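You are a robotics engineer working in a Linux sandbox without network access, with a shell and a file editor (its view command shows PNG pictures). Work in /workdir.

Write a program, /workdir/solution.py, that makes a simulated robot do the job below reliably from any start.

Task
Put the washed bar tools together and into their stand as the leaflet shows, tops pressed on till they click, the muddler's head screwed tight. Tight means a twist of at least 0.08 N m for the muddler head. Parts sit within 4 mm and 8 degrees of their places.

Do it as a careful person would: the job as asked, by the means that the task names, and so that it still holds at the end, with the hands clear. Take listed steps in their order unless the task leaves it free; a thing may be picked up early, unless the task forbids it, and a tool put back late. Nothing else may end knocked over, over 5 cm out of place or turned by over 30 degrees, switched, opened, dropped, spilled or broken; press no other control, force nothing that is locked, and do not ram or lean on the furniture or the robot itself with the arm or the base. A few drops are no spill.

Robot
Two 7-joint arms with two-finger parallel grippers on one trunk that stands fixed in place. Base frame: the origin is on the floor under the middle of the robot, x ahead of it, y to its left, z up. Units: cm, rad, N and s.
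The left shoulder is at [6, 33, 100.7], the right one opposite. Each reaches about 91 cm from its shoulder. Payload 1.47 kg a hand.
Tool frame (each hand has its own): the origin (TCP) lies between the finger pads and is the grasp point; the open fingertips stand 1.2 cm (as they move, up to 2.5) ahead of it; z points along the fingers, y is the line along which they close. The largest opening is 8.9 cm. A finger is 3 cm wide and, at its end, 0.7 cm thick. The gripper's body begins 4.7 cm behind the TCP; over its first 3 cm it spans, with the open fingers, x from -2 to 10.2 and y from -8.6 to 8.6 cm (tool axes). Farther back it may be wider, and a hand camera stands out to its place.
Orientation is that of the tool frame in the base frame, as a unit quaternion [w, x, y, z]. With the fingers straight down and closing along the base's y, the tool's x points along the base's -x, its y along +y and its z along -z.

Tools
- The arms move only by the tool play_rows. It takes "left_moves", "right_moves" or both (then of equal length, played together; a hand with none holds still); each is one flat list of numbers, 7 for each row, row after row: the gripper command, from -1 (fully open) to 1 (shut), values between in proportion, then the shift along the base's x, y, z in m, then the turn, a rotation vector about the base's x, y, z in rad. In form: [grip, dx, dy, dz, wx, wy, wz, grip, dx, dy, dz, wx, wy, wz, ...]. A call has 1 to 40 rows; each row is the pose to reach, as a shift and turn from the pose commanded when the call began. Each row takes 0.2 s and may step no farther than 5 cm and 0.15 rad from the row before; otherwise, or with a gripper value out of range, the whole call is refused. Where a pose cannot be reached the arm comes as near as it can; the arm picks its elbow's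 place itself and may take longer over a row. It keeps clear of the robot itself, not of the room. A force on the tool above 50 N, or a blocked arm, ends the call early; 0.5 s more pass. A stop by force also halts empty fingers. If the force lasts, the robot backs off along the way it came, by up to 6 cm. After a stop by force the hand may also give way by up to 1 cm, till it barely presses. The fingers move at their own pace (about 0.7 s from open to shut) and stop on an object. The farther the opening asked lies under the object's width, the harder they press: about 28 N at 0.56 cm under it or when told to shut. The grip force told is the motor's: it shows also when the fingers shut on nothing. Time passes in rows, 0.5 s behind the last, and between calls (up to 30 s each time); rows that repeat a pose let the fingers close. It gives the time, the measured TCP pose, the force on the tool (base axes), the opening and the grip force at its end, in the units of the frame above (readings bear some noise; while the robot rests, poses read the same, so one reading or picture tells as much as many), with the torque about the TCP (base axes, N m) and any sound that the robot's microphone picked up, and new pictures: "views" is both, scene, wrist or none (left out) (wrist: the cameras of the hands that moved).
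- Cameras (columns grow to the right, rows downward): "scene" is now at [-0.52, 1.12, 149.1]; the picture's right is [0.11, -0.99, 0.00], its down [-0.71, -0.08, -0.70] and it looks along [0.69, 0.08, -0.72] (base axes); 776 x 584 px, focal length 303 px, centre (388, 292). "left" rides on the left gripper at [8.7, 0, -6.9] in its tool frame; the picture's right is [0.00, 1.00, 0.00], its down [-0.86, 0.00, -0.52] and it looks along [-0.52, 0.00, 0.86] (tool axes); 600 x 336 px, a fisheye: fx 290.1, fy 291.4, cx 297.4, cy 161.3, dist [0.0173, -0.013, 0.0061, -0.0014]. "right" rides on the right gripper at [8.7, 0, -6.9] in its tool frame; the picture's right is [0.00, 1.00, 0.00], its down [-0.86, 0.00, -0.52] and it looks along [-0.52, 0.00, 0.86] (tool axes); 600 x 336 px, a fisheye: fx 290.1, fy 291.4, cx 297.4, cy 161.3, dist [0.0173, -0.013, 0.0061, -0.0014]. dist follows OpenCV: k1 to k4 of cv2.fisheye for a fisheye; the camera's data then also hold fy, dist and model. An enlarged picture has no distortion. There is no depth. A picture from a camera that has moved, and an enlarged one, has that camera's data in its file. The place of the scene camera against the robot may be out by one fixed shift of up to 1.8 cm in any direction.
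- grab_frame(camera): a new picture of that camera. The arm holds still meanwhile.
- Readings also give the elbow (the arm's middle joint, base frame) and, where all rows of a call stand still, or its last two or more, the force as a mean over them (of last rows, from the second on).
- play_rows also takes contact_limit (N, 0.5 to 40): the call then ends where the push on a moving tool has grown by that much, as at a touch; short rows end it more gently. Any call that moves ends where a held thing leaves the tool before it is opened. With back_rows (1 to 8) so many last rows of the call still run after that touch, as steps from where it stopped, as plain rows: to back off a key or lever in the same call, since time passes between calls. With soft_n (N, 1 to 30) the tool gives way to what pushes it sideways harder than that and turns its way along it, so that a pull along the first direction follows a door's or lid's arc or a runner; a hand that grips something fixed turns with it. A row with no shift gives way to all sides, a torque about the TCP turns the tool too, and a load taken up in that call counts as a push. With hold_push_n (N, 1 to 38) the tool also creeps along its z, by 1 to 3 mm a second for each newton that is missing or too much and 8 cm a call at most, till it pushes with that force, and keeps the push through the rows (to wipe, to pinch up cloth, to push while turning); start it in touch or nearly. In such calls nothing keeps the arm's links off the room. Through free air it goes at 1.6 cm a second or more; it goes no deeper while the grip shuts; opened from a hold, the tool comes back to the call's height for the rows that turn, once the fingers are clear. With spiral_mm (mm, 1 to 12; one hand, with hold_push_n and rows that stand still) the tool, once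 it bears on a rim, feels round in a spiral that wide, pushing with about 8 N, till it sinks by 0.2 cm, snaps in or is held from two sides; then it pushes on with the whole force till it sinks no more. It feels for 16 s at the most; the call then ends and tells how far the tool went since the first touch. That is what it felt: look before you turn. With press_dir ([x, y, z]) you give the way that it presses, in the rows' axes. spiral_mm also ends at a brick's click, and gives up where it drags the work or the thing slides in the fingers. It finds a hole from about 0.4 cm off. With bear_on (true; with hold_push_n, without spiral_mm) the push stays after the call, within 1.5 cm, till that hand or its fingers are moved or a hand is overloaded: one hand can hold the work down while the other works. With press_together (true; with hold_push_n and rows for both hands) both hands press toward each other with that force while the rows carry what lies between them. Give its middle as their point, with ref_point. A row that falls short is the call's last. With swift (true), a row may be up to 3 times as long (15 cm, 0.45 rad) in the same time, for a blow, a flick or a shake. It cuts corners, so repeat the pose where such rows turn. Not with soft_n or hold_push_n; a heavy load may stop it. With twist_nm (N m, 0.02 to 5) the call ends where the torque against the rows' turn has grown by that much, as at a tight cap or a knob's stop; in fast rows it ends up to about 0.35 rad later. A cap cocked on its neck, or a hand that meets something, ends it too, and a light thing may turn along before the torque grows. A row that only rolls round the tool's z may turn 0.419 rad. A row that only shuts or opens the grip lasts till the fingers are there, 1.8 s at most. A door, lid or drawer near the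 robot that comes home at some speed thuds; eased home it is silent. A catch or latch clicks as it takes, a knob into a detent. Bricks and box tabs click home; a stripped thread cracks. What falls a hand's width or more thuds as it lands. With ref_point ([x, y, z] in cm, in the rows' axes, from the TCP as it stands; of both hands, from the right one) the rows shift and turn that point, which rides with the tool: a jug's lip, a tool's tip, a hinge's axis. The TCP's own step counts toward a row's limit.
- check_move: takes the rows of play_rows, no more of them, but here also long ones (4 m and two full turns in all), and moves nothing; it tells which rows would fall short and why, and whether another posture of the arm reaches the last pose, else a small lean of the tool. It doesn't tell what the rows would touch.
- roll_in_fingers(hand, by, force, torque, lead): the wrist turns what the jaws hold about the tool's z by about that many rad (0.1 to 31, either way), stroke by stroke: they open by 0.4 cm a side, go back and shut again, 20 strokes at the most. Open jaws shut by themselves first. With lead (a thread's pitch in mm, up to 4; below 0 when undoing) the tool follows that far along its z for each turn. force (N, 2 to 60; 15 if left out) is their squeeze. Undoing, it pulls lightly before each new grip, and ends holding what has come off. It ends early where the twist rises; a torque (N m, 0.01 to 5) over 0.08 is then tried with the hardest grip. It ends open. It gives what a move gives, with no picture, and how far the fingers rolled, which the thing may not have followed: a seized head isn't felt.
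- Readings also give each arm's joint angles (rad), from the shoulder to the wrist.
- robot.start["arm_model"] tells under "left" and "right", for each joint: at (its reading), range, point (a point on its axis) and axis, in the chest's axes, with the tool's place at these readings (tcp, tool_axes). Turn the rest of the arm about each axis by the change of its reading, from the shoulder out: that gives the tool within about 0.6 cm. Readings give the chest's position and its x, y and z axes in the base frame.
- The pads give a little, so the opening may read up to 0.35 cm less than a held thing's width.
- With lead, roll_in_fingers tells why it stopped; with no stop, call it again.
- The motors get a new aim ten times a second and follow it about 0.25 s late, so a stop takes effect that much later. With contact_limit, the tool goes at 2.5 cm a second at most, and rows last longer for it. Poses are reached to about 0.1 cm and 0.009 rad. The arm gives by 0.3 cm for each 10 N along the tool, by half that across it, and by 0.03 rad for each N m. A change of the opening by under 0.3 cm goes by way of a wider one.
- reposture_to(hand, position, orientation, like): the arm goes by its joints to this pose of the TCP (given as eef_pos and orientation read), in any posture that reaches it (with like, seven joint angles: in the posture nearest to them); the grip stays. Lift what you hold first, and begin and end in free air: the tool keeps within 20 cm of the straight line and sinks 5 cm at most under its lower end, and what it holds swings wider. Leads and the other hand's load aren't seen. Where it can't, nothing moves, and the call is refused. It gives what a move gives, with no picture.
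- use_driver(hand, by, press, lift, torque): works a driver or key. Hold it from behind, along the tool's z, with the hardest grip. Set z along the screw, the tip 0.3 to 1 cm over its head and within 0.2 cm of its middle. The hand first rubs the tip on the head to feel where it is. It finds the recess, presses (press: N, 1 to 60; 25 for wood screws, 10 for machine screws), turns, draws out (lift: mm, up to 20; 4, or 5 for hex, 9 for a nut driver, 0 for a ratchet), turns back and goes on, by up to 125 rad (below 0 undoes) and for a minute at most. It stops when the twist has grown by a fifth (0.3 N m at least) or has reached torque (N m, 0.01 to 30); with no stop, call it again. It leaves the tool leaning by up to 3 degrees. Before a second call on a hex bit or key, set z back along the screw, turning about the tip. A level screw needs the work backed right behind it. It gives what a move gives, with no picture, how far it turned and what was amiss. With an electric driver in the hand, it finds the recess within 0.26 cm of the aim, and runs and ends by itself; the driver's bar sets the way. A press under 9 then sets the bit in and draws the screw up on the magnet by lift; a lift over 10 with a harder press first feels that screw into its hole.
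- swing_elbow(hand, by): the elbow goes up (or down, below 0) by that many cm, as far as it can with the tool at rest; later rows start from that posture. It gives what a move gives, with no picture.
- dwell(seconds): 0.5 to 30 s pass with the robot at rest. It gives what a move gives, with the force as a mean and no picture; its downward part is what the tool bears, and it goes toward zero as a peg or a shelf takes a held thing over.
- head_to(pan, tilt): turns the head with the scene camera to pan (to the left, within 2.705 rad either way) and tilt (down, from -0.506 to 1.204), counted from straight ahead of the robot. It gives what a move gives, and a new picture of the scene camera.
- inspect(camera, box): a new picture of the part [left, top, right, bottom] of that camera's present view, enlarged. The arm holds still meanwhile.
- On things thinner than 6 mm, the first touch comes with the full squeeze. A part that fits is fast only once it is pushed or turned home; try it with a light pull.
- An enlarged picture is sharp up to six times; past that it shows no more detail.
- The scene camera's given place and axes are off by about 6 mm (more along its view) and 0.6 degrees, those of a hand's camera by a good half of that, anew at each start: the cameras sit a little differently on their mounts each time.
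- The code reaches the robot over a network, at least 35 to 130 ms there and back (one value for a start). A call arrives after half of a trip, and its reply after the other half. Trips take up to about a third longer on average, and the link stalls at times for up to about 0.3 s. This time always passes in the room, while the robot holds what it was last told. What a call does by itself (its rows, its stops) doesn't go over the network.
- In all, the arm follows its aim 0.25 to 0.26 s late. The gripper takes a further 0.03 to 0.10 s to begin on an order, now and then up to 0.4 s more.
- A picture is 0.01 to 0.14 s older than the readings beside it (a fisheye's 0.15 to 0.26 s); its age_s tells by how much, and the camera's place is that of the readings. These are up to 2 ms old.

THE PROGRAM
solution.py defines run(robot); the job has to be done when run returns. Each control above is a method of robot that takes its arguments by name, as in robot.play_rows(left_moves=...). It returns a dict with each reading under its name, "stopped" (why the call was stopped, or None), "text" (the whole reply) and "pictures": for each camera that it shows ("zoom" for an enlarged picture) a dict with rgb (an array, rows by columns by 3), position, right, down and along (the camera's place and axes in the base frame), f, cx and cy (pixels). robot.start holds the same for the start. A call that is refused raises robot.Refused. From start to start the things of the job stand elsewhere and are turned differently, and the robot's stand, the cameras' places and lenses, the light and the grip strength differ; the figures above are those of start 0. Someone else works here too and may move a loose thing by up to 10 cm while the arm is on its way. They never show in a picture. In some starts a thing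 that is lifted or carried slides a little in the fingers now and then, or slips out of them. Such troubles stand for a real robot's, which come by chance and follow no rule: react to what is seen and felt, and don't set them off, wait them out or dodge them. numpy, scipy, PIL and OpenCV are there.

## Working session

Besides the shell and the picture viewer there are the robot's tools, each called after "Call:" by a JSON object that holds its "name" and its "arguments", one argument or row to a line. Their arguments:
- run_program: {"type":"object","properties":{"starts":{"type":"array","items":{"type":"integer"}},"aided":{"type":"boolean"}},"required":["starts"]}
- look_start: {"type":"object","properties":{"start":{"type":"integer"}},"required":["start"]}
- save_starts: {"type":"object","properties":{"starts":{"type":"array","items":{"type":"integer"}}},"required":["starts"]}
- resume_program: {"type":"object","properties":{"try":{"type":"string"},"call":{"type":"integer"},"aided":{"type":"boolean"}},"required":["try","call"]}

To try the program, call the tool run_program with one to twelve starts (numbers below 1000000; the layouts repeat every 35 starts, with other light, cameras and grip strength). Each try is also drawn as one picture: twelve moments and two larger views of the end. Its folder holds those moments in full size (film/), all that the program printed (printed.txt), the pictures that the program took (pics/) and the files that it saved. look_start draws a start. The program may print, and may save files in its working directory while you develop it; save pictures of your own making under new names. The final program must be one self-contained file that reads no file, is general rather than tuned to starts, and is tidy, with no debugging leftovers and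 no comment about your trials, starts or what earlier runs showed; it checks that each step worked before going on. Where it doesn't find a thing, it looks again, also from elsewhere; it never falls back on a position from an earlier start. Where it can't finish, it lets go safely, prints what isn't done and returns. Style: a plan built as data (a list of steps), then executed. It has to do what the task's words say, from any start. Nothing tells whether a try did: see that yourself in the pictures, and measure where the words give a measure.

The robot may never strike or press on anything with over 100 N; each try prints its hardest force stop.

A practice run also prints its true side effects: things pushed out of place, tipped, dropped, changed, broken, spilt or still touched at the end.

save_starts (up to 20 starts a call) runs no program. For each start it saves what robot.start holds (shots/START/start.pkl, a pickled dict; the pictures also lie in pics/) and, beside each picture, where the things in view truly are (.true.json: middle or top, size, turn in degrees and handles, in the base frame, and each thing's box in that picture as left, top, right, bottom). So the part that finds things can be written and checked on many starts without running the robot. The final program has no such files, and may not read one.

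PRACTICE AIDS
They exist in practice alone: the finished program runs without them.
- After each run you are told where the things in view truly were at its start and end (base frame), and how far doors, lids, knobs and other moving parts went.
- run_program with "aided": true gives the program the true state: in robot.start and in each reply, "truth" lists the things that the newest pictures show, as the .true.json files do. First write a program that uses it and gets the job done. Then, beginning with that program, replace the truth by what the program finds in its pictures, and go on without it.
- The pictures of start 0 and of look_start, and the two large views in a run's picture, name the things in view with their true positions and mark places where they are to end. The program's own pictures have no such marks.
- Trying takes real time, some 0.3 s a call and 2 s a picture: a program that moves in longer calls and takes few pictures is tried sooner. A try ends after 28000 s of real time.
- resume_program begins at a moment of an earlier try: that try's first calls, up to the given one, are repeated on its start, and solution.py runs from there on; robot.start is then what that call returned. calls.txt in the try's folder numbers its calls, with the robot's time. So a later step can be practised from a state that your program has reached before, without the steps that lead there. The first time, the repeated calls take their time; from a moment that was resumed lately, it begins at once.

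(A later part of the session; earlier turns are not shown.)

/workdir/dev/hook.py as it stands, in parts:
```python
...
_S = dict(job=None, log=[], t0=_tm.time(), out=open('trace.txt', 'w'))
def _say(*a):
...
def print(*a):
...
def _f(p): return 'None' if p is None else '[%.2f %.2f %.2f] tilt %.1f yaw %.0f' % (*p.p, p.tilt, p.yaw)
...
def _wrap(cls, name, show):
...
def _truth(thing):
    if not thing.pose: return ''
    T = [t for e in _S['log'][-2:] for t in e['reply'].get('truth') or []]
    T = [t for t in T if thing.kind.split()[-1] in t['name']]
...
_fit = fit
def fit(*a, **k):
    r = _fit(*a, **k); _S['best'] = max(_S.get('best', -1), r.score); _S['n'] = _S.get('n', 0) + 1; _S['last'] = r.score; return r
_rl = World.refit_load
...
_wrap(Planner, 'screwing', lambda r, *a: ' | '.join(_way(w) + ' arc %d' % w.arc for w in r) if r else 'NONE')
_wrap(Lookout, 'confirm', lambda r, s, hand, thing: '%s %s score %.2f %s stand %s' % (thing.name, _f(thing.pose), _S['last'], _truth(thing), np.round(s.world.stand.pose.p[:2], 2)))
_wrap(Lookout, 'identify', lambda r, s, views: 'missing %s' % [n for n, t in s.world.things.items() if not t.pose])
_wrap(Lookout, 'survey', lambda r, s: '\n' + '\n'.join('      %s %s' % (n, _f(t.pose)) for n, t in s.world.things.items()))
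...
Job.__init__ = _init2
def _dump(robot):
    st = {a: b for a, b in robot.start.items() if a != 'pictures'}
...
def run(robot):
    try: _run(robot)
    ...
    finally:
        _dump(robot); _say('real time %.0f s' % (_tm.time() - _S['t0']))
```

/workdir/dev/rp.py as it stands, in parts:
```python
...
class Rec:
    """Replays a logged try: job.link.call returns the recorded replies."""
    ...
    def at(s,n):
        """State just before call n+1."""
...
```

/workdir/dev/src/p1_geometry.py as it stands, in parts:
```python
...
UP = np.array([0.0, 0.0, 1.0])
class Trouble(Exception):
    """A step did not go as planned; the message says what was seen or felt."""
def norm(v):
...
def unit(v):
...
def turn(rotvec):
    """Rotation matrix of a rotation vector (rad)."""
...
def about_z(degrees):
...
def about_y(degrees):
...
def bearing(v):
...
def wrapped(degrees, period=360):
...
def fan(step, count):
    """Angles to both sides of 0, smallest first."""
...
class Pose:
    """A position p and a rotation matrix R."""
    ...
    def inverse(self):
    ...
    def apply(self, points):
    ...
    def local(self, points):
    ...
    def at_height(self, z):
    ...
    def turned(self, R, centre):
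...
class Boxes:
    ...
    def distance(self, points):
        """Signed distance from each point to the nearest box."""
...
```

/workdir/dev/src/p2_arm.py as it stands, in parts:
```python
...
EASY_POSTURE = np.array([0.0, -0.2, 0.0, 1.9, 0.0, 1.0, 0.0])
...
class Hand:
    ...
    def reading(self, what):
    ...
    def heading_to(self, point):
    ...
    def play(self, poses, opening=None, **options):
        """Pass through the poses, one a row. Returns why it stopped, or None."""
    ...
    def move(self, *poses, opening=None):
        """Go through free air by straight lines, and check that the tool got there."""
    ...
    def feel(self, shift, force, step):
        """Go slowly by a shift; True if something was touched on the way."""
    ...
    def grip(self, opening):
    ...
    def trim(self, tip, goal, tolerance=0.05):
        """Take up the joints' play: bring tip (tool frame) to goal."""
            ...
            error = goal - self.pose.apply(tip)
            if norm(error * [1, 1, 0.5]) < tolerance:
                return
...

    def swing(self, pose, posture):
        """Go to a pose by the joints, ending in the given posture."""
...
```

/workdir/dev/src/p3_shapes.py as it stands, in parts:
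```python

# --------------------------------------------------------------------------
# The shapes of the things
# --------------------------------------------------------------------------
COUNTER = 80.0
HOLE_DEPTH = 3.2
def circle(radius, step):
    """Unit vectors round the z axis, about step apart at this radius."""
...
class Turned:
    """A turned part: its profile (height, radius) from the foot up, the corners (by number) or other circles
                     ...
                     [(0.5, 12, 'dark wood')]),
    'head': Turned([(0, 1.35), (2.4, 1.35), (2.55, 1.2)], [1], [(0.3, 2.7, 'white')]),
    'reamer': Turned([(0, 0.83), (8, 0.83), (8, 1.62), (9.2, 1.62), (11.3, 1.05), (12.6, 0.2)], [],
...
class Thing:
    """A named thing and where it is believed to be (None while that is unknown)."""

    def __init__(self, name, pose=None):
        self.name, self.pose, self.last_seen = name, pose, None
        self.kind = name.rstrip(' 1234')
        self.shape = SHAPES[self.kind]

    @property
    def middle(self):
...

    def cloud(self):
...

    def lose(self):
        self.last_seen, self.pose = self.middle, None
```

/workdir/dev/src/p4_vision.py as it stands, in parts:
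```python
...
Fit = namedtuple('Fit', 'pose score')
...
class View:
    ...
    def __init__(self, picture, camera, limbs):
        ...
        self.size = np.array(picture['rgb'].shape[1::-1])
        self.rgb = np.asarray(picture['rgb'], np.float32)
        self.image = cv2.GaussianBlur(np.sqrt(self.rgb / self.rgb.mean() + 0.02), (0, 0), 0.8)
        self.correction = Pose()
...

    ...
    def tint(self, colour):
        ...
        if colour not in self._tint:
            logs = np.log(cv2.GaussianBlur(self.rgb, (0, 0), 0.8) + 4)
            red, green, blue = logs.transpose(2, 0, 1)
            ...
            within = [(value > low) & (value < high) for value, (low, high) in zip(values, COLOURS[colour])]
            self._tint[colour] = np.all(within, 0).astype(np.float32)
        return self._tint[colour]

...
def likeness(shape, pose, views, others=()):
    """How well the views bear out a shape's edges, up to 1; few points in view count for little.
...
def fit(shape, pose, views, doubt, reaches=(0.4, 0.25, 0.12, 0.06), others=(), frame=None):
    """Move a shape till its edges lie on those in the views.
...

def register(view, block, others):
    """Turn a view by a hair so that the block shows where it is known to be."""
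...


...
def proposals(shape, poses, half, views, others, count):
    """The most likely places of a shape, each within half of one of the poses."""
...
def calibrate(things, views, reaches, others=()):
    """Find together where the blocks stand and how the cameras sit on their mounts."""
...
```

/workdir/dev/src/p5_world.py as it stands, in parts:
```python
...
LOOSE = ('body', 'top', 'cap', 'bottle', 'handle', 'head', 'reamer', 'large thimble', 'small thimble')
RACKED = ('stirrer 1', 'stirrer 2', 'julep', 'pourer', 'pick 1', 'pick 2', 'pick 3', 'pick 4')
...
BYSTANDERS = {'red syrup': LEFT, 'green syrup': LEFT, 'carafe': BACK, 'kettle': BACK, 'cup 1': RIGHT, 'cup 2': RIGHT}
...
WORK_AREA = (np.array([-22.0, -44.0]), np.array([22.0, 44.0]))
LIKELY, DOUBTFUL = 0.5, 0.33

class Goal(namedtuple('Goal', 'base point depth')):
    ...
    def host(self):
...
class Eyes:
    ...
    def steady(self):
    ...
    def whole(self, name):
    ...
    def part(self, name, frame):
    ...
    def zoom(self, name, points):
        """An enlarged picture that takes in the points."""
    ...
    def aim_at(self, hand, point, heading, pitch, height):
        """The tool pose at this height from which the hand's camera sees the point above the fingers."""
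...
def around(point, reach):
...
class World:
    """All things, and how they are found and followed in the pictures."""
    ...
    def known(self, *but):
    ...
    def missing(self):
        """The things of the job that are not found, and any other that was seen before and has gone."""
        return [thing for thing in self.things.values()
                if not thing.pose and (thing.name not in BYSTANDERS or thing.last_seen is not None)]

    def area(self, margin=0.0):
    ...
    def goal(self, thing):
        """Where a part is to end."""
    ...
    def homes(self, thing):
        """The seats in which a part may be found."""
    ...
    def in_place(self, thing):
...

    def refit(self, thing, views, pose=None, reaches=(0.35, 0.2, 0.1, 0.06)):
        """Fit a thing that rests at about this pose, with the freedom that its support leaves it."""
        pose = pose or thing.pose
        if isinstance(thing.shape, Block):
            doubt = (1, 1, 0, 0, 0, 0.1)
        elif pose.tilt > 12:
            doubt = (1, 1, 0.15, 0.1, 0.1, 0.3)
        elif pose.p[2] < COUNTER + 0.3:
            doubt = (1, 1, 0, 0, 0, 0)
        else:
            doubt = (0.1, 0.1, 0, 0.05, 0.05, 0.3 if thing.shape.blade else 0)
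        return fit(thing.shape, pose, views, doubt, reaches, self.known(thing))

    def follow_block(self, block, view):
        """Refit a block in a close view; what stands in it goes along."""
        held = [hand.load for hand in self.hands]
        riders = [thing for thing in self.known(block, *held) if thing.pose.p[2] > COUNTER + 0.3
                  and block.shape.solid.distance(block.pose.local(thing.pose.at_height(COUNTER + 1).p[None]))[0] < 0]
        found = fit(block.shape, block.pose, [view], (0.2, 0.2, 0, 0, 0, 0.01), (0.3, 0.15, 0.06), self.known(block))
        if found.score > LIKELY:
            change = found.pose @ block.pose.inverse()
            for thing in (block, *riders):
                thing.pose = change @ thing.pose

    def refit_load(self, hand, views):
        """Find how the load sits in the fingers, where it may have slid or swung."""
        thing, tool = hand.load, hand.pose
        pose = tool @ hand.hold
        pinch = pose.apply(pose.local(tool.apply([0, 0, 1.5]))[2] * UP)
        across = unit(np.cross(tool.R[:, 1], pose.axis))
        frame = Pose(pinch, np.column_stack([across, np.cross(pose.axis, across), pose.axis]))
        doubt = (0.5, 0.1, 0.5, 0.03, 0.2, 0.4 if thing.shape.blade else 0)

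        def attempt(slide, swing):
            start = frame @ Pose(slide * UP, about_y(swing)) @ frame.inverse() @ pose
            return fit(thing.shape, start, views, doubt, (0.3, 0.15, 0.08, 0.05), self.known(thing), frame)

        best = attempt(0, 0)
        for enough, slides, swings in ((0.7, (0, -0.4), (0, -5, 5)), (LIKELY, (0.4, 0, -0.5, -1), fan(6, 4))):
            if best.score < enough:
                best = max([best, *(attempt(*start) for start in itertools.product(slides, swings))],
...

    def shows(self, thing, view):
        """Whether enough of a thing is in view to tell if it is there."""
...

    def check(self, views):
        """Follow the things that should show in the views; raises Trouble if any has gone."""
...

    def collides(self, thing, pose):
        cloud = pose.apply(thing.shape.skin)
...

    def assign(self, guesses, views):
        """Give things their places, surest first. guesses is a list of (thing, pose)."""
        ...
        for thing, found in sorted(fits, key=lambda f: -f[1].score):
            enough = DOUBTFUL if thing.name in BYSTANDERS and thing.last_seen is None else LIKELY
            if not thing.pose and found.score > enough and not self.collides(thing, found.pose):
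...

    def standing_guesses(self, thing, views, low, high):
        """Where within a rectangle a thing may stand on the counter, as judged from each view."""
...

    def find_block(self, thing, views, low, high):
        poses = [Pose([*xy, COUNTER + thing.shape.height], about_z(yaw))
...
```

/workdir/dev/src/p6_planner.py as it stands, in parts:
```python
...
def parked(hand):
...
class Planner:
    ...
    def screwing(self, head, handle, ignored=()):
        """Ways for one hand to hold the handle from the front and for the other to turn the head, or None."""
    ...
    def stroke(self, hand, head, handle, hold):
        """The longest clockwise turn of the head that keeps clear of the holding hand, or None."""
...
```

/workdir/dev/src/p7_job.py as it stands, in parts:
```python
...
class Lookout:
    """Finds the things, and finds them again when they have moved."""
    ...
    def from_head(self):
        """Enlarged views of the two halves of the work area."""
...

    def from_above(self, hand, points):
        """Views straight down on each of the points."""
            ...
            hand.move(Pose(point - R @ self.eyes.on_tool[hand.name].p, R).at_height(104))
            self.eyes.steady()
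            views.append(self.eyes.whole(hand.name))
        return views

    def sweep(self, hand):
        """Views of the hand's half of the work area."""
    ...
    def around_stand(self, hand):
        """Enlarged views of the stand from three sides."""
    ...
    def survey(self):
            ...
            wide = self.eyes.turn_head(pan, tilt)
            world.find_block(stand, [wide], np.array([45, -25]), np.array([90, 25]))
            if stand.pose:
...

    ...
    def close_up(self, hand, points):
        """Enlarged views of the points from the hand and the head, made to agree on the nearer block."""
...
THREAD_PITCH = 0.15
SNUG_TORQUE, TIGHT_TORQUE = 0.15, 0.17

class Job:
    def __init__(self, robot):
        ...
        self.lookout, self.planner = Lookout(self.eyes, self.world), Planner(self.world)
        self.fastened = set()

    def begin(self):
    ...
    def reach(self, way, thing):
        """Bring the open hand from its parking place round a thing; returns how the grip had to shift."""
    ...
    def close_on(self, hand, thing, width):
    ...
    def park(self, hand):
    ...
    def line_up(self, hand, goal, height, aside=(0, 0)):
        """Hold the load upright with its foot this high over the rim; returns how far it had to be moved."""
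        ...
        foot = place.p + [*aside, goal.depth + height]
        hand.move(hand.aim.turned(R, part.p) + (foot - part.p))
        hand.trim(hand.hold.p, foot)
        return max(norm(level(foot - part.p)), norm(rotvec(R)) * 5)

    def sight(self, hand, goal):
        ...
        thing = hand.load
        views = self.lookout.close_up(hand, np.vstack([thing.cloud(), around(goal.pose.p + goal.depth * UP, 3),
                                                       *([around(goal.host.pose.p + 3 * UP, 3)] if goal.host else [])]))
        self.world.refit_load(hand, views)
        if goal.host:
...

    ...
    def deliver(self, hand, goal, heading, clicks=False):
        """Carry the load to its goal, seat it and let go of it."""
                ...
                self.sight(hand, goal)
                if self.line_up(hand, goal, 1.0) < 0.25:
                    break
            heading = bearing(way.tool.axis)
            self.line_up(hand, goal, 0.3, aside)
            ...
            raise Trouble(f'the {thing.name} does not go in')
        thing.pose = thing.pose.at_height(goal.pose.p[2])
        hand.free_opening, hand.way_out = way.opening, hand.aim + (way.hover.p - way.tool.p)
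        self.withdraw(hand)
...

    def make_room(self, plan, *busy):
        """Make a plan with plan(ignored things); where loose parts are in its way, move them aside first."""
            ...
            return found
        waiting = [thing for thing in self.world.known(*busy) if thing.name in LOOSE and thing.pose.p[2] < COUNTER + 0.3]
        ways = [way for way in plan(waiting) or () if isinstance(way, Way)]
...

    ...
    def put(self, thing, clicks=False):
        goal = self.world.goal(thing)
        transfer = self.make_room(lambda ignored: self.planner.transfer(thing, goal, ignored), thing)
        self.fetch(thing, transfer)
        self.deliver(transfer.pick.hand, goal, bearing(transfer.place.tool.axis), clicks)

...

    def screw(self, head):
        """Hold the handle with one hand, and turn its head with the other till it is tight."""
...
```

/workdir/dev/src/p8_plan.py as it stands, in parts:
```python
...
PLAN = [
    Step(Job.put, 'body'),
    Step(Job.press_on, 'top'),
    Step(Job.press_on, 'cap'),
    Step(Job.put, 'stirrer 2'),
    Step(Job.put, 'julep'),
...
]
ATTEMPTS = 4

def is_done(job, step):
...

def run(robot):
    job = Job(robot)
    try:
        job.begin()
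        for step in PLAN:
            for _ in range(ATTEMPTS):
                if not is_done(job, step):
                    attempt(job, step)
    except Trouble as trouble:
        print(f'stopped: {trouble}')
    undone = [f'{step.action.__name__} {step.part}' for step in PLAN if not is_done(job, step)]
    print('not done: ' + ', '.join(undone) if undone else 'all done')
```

```bash
cd /workdir/dev && cat > ed.py <<'E'
def sub(f,a,b):
    f='/workdir/dev/src/'+f if '/' not in f else f
    s=open(f).read(); assert s.count(a)==1,(f,a[:60],s.count(a)); open(f,'w').write(s.replace(a,b))
def span(f,a,b,new):
    """replace from start of a up to (not including) b; b None = to the end"""
    f='/workdir/dev/src/'+f if '/' not in f else f
    s=open(f).read(); assert s.count(a)==1,(f,a[:60],s.count(a)); i=s.index(a); j=s.index(b,i) if b else len(s); open(f,'w').write(s[:i]+new+s[j:])
E
python3 - <<'E'
from ed import *
p2,p3,p4,p5,p6,p7,p8='p2_arm.py p3_shapes.py p4_vision.py p5_world.py p6_planner.py p7_job.py p8_plan.py'.split()
sub(p3,"Turned([(0, 1.35), (2.4, 1.35), (2.55, 1.2)], [1], [(0.3, 2.7, 'white')])","Turned([(0, 1.35), (2.3, 1.35), (2.6, 1.12)], [1], [(0.3, 2.7, 'white')])")
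sub(p3,'''    """A named thing and where it is believed to be (None while that is unknown)."""

    def __init__(self, name, pose=None):
        self.name, self.pose, self.last_seen = name, pose, None
''','''    """A named thing and where it is believed to be (None while that is unknown).

    A faint thing is one that was missed in a picture although it had not moved.
    """

    def __init__(self, name, pose=None):
        self.name, self.pose, self.last_pose, self.faint = name, pose, None, False
''')
sub(p3,'''    def lose(self):
        self.last_seen, self.pose = self.middle, None
''','''    def lose(self):
        self.last_pose, self.pose = self.pose, None

    def on_counter(self):
        return isinstance(self.shape, Turned) and self.cloud()[:, 2].min() < COUNTER + 0.3
''')
sub(p2,"if norm(error * [1, 1, 0.5]) < tolerance:","if norm(error * [1, 1, 0.25]) < tolerance:")

sub(p5,"thing.last_seen is not None)]","thing.last_pose)]")
span(p5,"    def refit(self, thing, views","    def shows(self",'''    def refit(self, thing, views, pose=None, reaches=(0.35, 0.2, 0.1, 0.06)):
        """Fit a thing that rests at about this pose, with the freedom that its support leaves it."""
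        pose, others, slender = pose or thing.pose, self.known(thing), thing.kind in SLENDER
        if isinstance(thing.shape, Block):
            doubt = (1, 1, 0, 0, 0, 0.1)
        elif pose.tilt > 12:
            doubt = (1, 1, 0.15, 0.1, 0.1, 0.3)
        elif pose.p[2] < COUNTER + 0.3:
            doubt = (1, 1, 0, 0, 0, 0)
        elif slender:
            doubt = (0.1, 0.1, 0, 0.05, 0.05, 0.3 if thing.shape.blade else 0)
        else:
            doubt = (0.15, 0.15, 0, 0.01, 0.01, 0)
        best = fit(thing.shape, pose, views, doubt, reaches, others)
        if slender and pose.tilt < 12 and best.score < GOOD:
            pivot = pose.apply(HOLE_DEPTH / 2 * UP)
            upright = Pose(pivot - HOLE_DEPTH / 2 * UP, about_z(pose.yaw))
            leaning = [upright.turned(turn(0.055 * way), pivot) for way in circle(0, 1)]
            best = best_of([best, *(fit(thing.shape, start, views, doubt, reaches, others) for start in leaning)])
        return best

    def move_block(self, block, pose):
        """Note a block's new pose; what stands in it goes along."""
        held, change = [hand.load for hand in self.hands], pose @ block.pose.inverse()
        riders = [thing for thing in self.known(block, *held) if not thing.on_counter()
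                  and block.shape.solid.distance(block.pose.local(thing.pose.at_height(COUNTER + 1).p[None]))[0] < 0]
        for thing in (block, *riders):
            thing.pose = change @ thing.pose

    def follow_block(self, block, view):
        """Refit a block in a close view."""
        found = fit(block.shape, block.pose, [view], (0.2, 0.2, 0, 0, 0, 0.01), (0.3, 0.15, 0.06), self.known(block))
        if found.score > LIKELY:
            self.move_block(block, found.pose)

    def refit_load(self, hand, views):
        """Find how the load sits in the fingers, where it may have slid or swung."""
        thing, tool = hand.load, hand.pose
        pose = tool @ hand.hold
        pinch = pose.apply(pose.local(tool.apply([0, 0, 1.5]))[2] * UP)
        across = unit(np.cross(tool.R[:, 1], pose.axis))
        frame = Pose(pinch, np.column_stack([across, np.cross(pose.axis, across), pose.axis]))

        def attempt(slide, swing, play=0.5):
            start = frame @ Pose(slide * UP, about_y(swing)) @ frame.inverse() @ pose
            doubt = (0.5, 0.1, play, 0.03, 0.4 * play + 0.01, 0.4 if thing.shape.blade else 0)
            return fit(thing.shape, start, views, doubt, (0.3, 0.15, 0.08, 0.05), self.known(thing), frame)

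        unmoved, best = attempt(0, 0, play=0.01), attempt(0, 0)
        for enough, slides, swings in ((GOOD, (0, -0.4), (0, -5, 5)), (LIKELY, (0.4, 0, -0.5, -1), fan(6, 4))):
            if max(best.score, unmoved.score) < enough:
                best = best_of([best, *(attempt(*start) for start in itertools.product(slides, swings))])
        if best.score < unmoved.score + 0.04:
            best = unmoved
        if best.score > DOUBTFUL:
            hand.hold, thing.pose = tool.inverse() @ best.pose, best.pose

''')
span(p5,"    def check(self, views):","    def collides(",'''    def check(self, things, views):
        """Follow those of the things that should show in the views; returns the ones that are not there."""
        gone = []
        for thing in things:
            telling = [view for view in views if not thing.faint and self.shows(thing, view)]
            if telling and max(likeness(thing.shape, thing.pose, [v], self.known(thing)) for v in telling) < DOUBTFUL:
                best = best_of(self.refit(thing, [view]) for view in telling)
                if best.score < DOUBTFUL:
                    gone.append(thing)
                elif best.score > LIKELY and thing.on_counter():
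                    thing.pose = best.pose
        return gone

    def on_counter(self):
        held = [hand.load for hand in self.hands]
        return [thing for thing in self.known(*held) if thing.on_counter()]

''')
span(p5,"            enough = DOUBTFUL if thing.name in BYSTANDERS","    def standing_guesses(",'''            stayed = bool(thing.last_pose) and norm(found.pose.p - thing.last_pose.p) < 0.6
            enough = DOUBTFUL if stayed or (thing.name in BYSTANDERS and not thing.last_pose) else LIKELY
            if not thing.pose and found.score > enough and not self.collides(thing, found.pose):
                thing.pose, thing.faint = found.pose, stayed

    def search_area(self, thing):
        """The corners of the part of the counter where a missing thing may be."""
        low, high = self.area()
        if not thing.last_pose:
            return low, high
        near = thing.last_pose.p[:2] - 14, thing.last_pose.p[:2] + 14
        return near if thing.name in BYSTANDERS else (np.minimum(low, near[0]), np.maximum(high, near[1]))

''')
span(p5,"    def find_block(",None,'''    def find_block(self, block, views, low, high):
        """The pose of a block within a rectangle, or None."""
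        poses = [Pose([*xy, COUNTER + block.shape.height], about_z(yaw))
                 for xy in lattice(low, high, 10) for yaw in fan(3, 5)]
        best = best_of(self.refit(block, views, pose, (0.8, 0.4, 0.2))
                       for pose in proposals(block.shape, poses, 5, views, self.known(block), 3))
        return best.pose if best.score > 0.4 else None
''')
sub(p5,"LIKELY, DOUBTFUL = 0.5, 0.33","SLENDER = ('pick', 'stirrer', 'julep')\nGOOD, LIKELY, DOUBTFUL = 0.65, 0.5, 0.33")
sub(p4,"def register(view",'''def best_of(fits):
    return max(fits, key=lambda found: found.score, default=Fit(None, -1))


def register(view''')

span(p7,"            world.find_block(stand, [wide]","# --------------------------------------------------------------------------\n# Handling the parts",'''            stand.pose = world.find_block(stand, [wide], np.array([45, -25]), np.array([90, 25]))
            if stand.pose:
                break
        else:
            raise Trouble('the stand is not in sight')
        halves, above, close = self.from_head(), [], []
        for hand in world.hands:
            above += self.sweep(hand)
            close += self.around_stand(hand)
            self.retire(hand)
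        calibrate([stand], close + halves, (2, 0.6, 0.25, 0.12, 0.06, 0.06))
        for name in BYSTANDERS:
            low, high = (stand.pose.p[:2] + corner for corner in BYSTANDERS[name])
            world.assign(world.standing_guesses(world[name], [wide], low, high), [wide, *halves])
        rack = world.find_block(world.rack, halves, *world.area()) or world.find_block(world.rack, above, *world.area())
        if not rack:
            raise Trouble('the rack is not in sight')
        world.rack.pose = world.refit(world.rack, halves + above, rack).pose
        self.identify(halves + above)

    def identify(self, views):
        """Find the missing things in the views."""
        world = self.world
        head = [view for view in views if view.camera.name == 'scene']
        world.assign([(thing, goal.pose) for thing in world.missing() for goal in world.homes(thing)], views)
        for group in (head, [view for view in views if view not in head]):
            world.assign([guess for thing in world.missing() if thing.name not in RACKED
                          for guess in world.standing_guesses(thing, group, *world.search_area(thing))], views)

    def keep_track(self):
        """With both hands parked, check the whole scene, and search for what has gone."""
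        world, views = self.world, self.from_head()
        for block in world.check([world.stand, world.rack], views):
            pose = world.find_block(block, views, *world.area())
            block.faint = not pose or norm(pose.p - block.pose.p) < 0.6
            if not block.faint:
                world.move_block(block, world.refit(block, views, pose).pose)
        for thing in world.check(world.on_counter(), views):
            thing.lose()
        self.identify(views)
        for hand in world.hands:
            if world.missing():
                views += self.sweep(hand)
                self.retire(hand)
                self.identify(views)
        for thing in world.missing():
            if thing.name in BYSTANDERS:
                thing.pose, thing.faint = thing.last_pose, True

    def glance(self, hand):
        """Make sure that what the hand's camera shows of the counter is as it was."""
        self.eyes.steady()
        world = self.world
        gone = world.check([*world.on_counter(), world.stand, world.rack], [self.eyes.whole(hand.name)])
        for thing in gone:
            if thing.on_counter():
                thing.lose()
        if gone:
            raise Trouble('no longer in place: ' + ', '.join(thing.name for thing in gone))

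    def close_ups(self, hand, points):
        """An enlarged view of the points from the hand, then one from the head, made to agree on the nearer block."""
        world = self.world
        block = min((world.stand, world.rack), key=lambda b: b.shape.solid.distance(b.pose.local(points)).min())
        near = block.shape.solid.distance(block.pose.local(points)).min() < 1
        self.eyes.steady()
        view = self.eyes.zoom(hand.name, points)
        if near:
            world.follow_block(block, view)
        yield view
        view = self.eyes.zoom('scene', points)
        if near:
            register(view, block, world.known(block))
        yield view

    def confirm(self, hand, thing):
        """Look closely at a thing that rests under the hand, and note just where it is."""
        views = []
        for view in self.close_ups(hand, np.vstack([thing.cloud(), around(thing.pose.p, 3)])):
            views.append(view)
            found = self.world.refit(thing, views)
            if found.score > GOOD:
                break
        if found.score > DOUBTFUL:
            thing.pose = found.pose
        elif not thing.faint:
            thing.lose()
            raise Trouble(f'the {thing.name} is not where it was')

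    def last_look(self):
        """Look at all that stands in the stand from two sides, and forget what is not there."""
        world, views = self.world, self.from_head()
        for hand in world.hands:
            hand.move(self.eyes.aim_at(hand, world.stand.middle + 6 * UP, hand.heading_to(world.stand.middle), 50, 112))
            self.eyes.steady()
            views.append(self.eyes.zoom(hand.name, np.vstack([world.stand.cloud(), world.stand.cloud() + 14 * UP])))
            self.retire(hand)
        for thing in world.check([world[name] for name in LOOSE + RACKED if world.in_place(world[name])], views):
            thing.lose()


''')
sub(p7,"    def from_above(self",'''    def retire(self, hand):
        hand.move(hand.aim.at_height(max(110, hand.aim.p[2])))
        hand.swing(parked(hand), EASY_POSTURE)

    def from_above(self''')
sub(p7,'''        self.eyes.steady()
        self.world.check([self.eyes.whole(hand.name)])
        hand.move(way.hover)
        self.lookout.confirm(hand, thing)
''','''        self.lookout.glance(hand)
        if hand.feel(way.hover.p - hand.aim.p, 4, 0.5):
            raise Trouble(f'the hand met something over the {thing.name}')
        self.lookout.confirm(hand, thing)
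        self.lookout.glance(hand)
''')
sub(p7,'''        hand.move(hand.aim.turned(R, part.p) + (foot - part.p))
        hand.trim(hand.hold.p, foot)
''','''        hand.move(hand.aim.turned(R, part.p) + (foot - part.p))
        hand.trim(hand.hold.p, foot, 0.15 * height)
''')
sub(p7,'''        views = self.lookout.close_up(hand, np.vstack([thing.cloud(), around(goal.pose.p + goal.depth * UP, 3),
                                                       *([around(goal.host.pose.p + 3 * UP, 3)] if goal.host else [])]))
''','''        points = [thing.cloud(), around(goal.pose.p + goal.depth * UP, 3)]
        points += [around(goal.host.pose.p + 3 * UP, 3)] if goal.host else []
        views = list(self.lookout.close_ups(hand, np.vstack(points)))
''')
sub(p7,'''                if self.line_up(hand, goal, 1.0) < 0.25:
                    break
''','''                if self.line_up(hand, goal, 1.0) < 0.35:
                    break
''')
sub(p7,"        thing.pose = thing.pose.at_height(goal.pose.p[2])\n","        thing.pose, thing.faint = thing.pose.at_height(goal.pose.p[2]), False\n")
sub(p7,"thing.name in LOOSE and thing.pose.p[2] < COUNTER + 0.3]","thing.name in LOOSE and thing.on_counter()]")
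sub(p7,'''        goal = self.world.goal(thing)
        transfer = self.make_room''','''        goal = self.world.goal(thing)
        if goal.host and not self.world.in_place(goal.host):
            raise Trouble(f'the {goal.host.name} is not in its place')
        transfer = self.make_room''')
span(p7,"    def screw(self, head):",None,'''    def twist(self, head):
        """The torque (N m) round the head's axis that the two hands work against each other."""
        self.eyes.steady()
        return np.mean([abs(hand.reading('torque')[2]
                            + np.cross(hand.pose.p - head.pose.p, hand.reading('wrist_force'))[2] / 100)
                        for hand in self.hands])

    def tighten(self, hand, head):
        """Turn on by small steps; True once the twist is there."""
        for _ in range(10):
            if self.twist(head) >= TIGHT_TORQUE:
                return True
            hand.play([hand.aim.turned(about_z(-angle), head.pose.p) for angle in (1, 2)])
        return False

    def screw(self, head):
        """Hold the handle with one hand, and turn its head with the other till it is tight."""
        if not self.world.in_place(head):
            raise Trouble('it is not on its handle')
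        handle, width = self.world.goal(head).host, 2 * head.shape.radius
        hold, way = self.make_room(lambda ignored: self.planner.screwing(head, handle, ignored), head, handle)
        holder, turner = hold.hand, way.hand
        holder.free_opening, turner.free_opening = hold.opening, way.opening
        self.reach(hold, handle)
        self.close_on(holder, handle, 2 * handle.shape.radius)
        start = way.tool + self.reach(way, head)
        arc = [start.turned(about_z(-angle), head.pose.p) + -angle / 360 * THREAD_PITCH * UP
               for angle in np.linspace(0, way.arc, int(way.arc / 7) + 2)]
        for _ in range(int(2 * FULL_THREAD / way.arc)):
            self.close_on(turner, head, width)
            stiff = turner.play(arc[1:], twist_nm=SNUG_TORQUE)
            if stiff and self.screwed > FULL_THREAD / 4 and self.tighten(turner, head):
                self.fastened.add(head)
                head.pose = head.pose + -FULL_THREAD / 360 * THREAD_PITCH * UP
                return
            back = [pose for pose in arc[::-1] if wrapped(pose.yaw - turner.aim.yaw) > 0]
            if stiff and self.screwed <= FULL_THREAD / 4:
                turner.play(back)  # It has started askew: undo this stroke.
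                back = []
            self.screwed += way.arc
            turner.grip(width + 0.9)
            turner.play(back)
        raise Trouble('it does not get tight')

    def put_back(self, hand):
        if hand.load and not hand.way_out:
            self.deliver(hand, hand.origin, bearing(hand.pose.axis))

    def let_go(self, hand):
        """Let a load that has no place down on what is under it."""
        if hand.load and not hand.way_out:
            thing, hand.way_out = hand.load, hand.aim
            hand.feel((COUNTER - thing.cloud()[:, 2].min() - 0.5) * UP, 2, 0.3)
            hand.load = None
            thing.lose()

    def tidy_up(self):
        """Put back whatever is still held, and park the hands."""
        for hand in sorted(self.hands, key=lambda hand: -hand.pose.p[2]):
            for action in (self.put_back, self.let_go, self.park):
                try:
                    action(hand)
                except Trouble as trouble:
                    print(trouble)
            self.park(hand)
''')
sub(p7,"SNUG_TORQUE, TIGHT_TORQUE = 0.15, 0.17","FULL_THREAD = 1080\nSNUG_TORQUE, TIGHT_TORQUE = 0.15, 0.15")
sub(p7,"        self.fastened = set()\n","        self.fastened, self.screwed = set(), 0\n")
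span(p8,"def run(robot):",None,'''def run(robot):
    job = Job(robot)
    try:
        job.begin()
        for _ in range(ROUNDS):
            for step in PLAN:
                for _ in range(ATTEMPTS):
                    if not is_done(job, step):
                        attempt(job, step)
            job.lookout.last_look()
            if job.world.missing():
                job.lookout.keep_track()
            if all(is_done(job, step) for step in PLAN):
                break
    except Trouble as trouble:
        print(f'stopped: {trouble}')
    undone = [f'{step.action.__name__} {step.part}' for step in PLAN if not is_done(job, step)]
    print('not done: ' + ', '.join(undone) if undone else 'all done')
''')
sub(p8,"ATTEMPTS = 4","ATTEMPTS, ROUNDS = 5, 2")
E
grep -n "last_seen" src/* hook.py; ./build.sh
```

```text
2023 ../solution.py
```

```bash
cd /workdir/dev && python3 - <<'E'
from ed import *
p2,p3,p4,p5,p6,p7,p8='p2_arm.py p3_shapes.py p4_vision.py p5_world.py p6_planner.py p7_job.py p8_plan.py'.split()
sub(p5,"doubt = (0.5, 0.1, play, 0.03, 0.4 * play + 0.01, 0.4 if thing.shape.blade else 0)","doubt = (0.5, 0.1, play, 0.03, 0.2 if thing.kind in SLENDER else 0.4 * play + 0.01,\n                     0.4 if thing.shape.blade else 0)")
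sub(p4,"self.rgb = np.asarray(picture['rgb'], np.float32)\n        self.image = cv2.GaussianBlur(np.sqrt(self.rgb / self.rgb.mean() + 0.02), (0, 0), 0.8)","self.rgb = np.asarray(picture['rgb'])\n        self.image = cv2.GaussianBlur(np.sqrt(self.rgb / self.rgb.mean() + 0.02).astype(np.float32), (0, 0), 0.8)")
sub(p4,"np.log(cv2.GaussianBlur(self.rgb, (0, 0), 0.8) + 4)","np.log(cv2.GaussianBlur(self.rgb.astype(np.float32), (0, 0), 0.8) + 4)")
sub(p4,"np.all(within, 0).astype(np.float32)","np.all(within, 0).astype(np.uint8)")
h='/workdir/dev/hook.py'
sub(h,"_wrap(Lookout, 'identify', lambda r, s, views: 'missing %s' % [n for n, t in s.world.things.items() if not t.pose])","""_id = Lookout.identify
def _id2(s, views):
    m = s.world.missing(); t = _tm.time(); _id(s, views)
    if m: _say('identify', [(x.name, _f(x.pose), x.faint) for x in m] if len(m) < 6 else [x.name for x in s.world.missing()], '(%.0fs)' % (_tm.time() - t))
Lookout.identify = _id2
_wrap(Job, 'twist', lambda r, s, head: '%.3f screwed %d' % (r, s.screwed))
_wrap(Lookout, 'last_look', lambda r, s: 'missing %s' % [t.name for t in s.world.missing()])""")
sub(h,"_dump(robot); _say('real time %.0f s' % (_tm.time() - _S['t0']))","import resource; _dump(robot); _say('real time %.0f s cpu %.0f s mem %.0f MB' % (_tm.time() - _S['t0'], _tm.process_time(), resource.getrusage(0).ru_maxrss / 1e3))")
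sub(h,"""    r = _fit(*a, **k); _S['best']""","""    r = _fit(*a, **k); _S['best']""")
sub(h,"_wrap(Lookout, 'confirm', lambda r, s, hand, thing: '%s %s score %.2f %s stand %s' % (thing.name, _f(thing.pose), _S['last'],","""_rf = World.refit
def _rf2(*a, **k):
    r = _rf(*a, **k); _S['last'] = r.score; return r
World.refit = _rf2
_wrap(Lookout, 'confirm', lambda r, s, hand, thing: '%s %s score %.2f %s stand %s' % (thing.name, _f(thing.pose), _S['last'],""")
sub(h,"for e in _S['log'][-2:] for t in","for e in _S['log'][-2:][::-1] for t in")
sub(h,"""def _dump(robot):""","""_att = attempt
def attempt(job, step):
    _say('=====', step.action.__name__, step.part); _att(job, step); _dump(job.link.robot)
def _dump(robot):""")
E
./build.sh; cat > e10.py <<'E'
from rp import *
import resource
R=Rec('012_start8'); j=R.at(0); j.link.readings=R.start
for t in R.w.things.values(): t.pose=None
for c in j.eyes.cameras.values(): c.mount=Pose()
t=time.time(); j.begin(); print(time.time()-t,resource.getrusage(0).ru_maxrss/1e3)
for t in R.w.things.values(): print(t.name,t.pose and t.pose.p)
E
OMP_NUM_THREADS=1 python3 e10.py; free -m
```

```text
2037 ../solution.py
75.26282286643982 296.872
stand [61.209  1.799 84.   ]
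rack [ 66.453 -24.931  83.8  ]
body [65.128 25.094 80.   ]
top [54.038 30.434 80.   ]
cap [45.548 30.797 80.   ]
bottle [63.311 17.194 80.   ]
handle [46.376  7.353 80.   ]
head [62.471 35.547 80.   ]
reamer [ 44.958 -11.47   80.   ]
large thimble [53.297 21.203 80.   ]
small thimble [ 54.027 -35.521  80.   ]
stirrer 1 [ 60.725 -20.963  80.6  ]
stirrer 2 [ 60.172 -27.948  80.6  ]
julep [ 66.462 -24.924  80.6  ]
pourer [ 44.794 -19.721  82.5  ]
pick 1 [ 49.9   -20.127  80.6  ]
pick 2 [ 49.334 -27.105  80.6  ]
pick 3 [ 55.289 -20.546  80.6  ]
pick 4 [ 54.816 -27.566  80.602]
red syrup [56.14  40.206 80.   ]
green syrup [47.379 42.454 80.   ]
carafe [80.84  17.044 80.   ]
kettle [86.631 -8.53  80.   ]
cup 1 [ 53.335 -54.007  80.   ]
cup 2 [ 72.345 -66.05   80.   ]
               total        used        free      shared  buff/cache   available
Mem:            3984         316        3602          13         284        3667
Swap:              0           0           0
```

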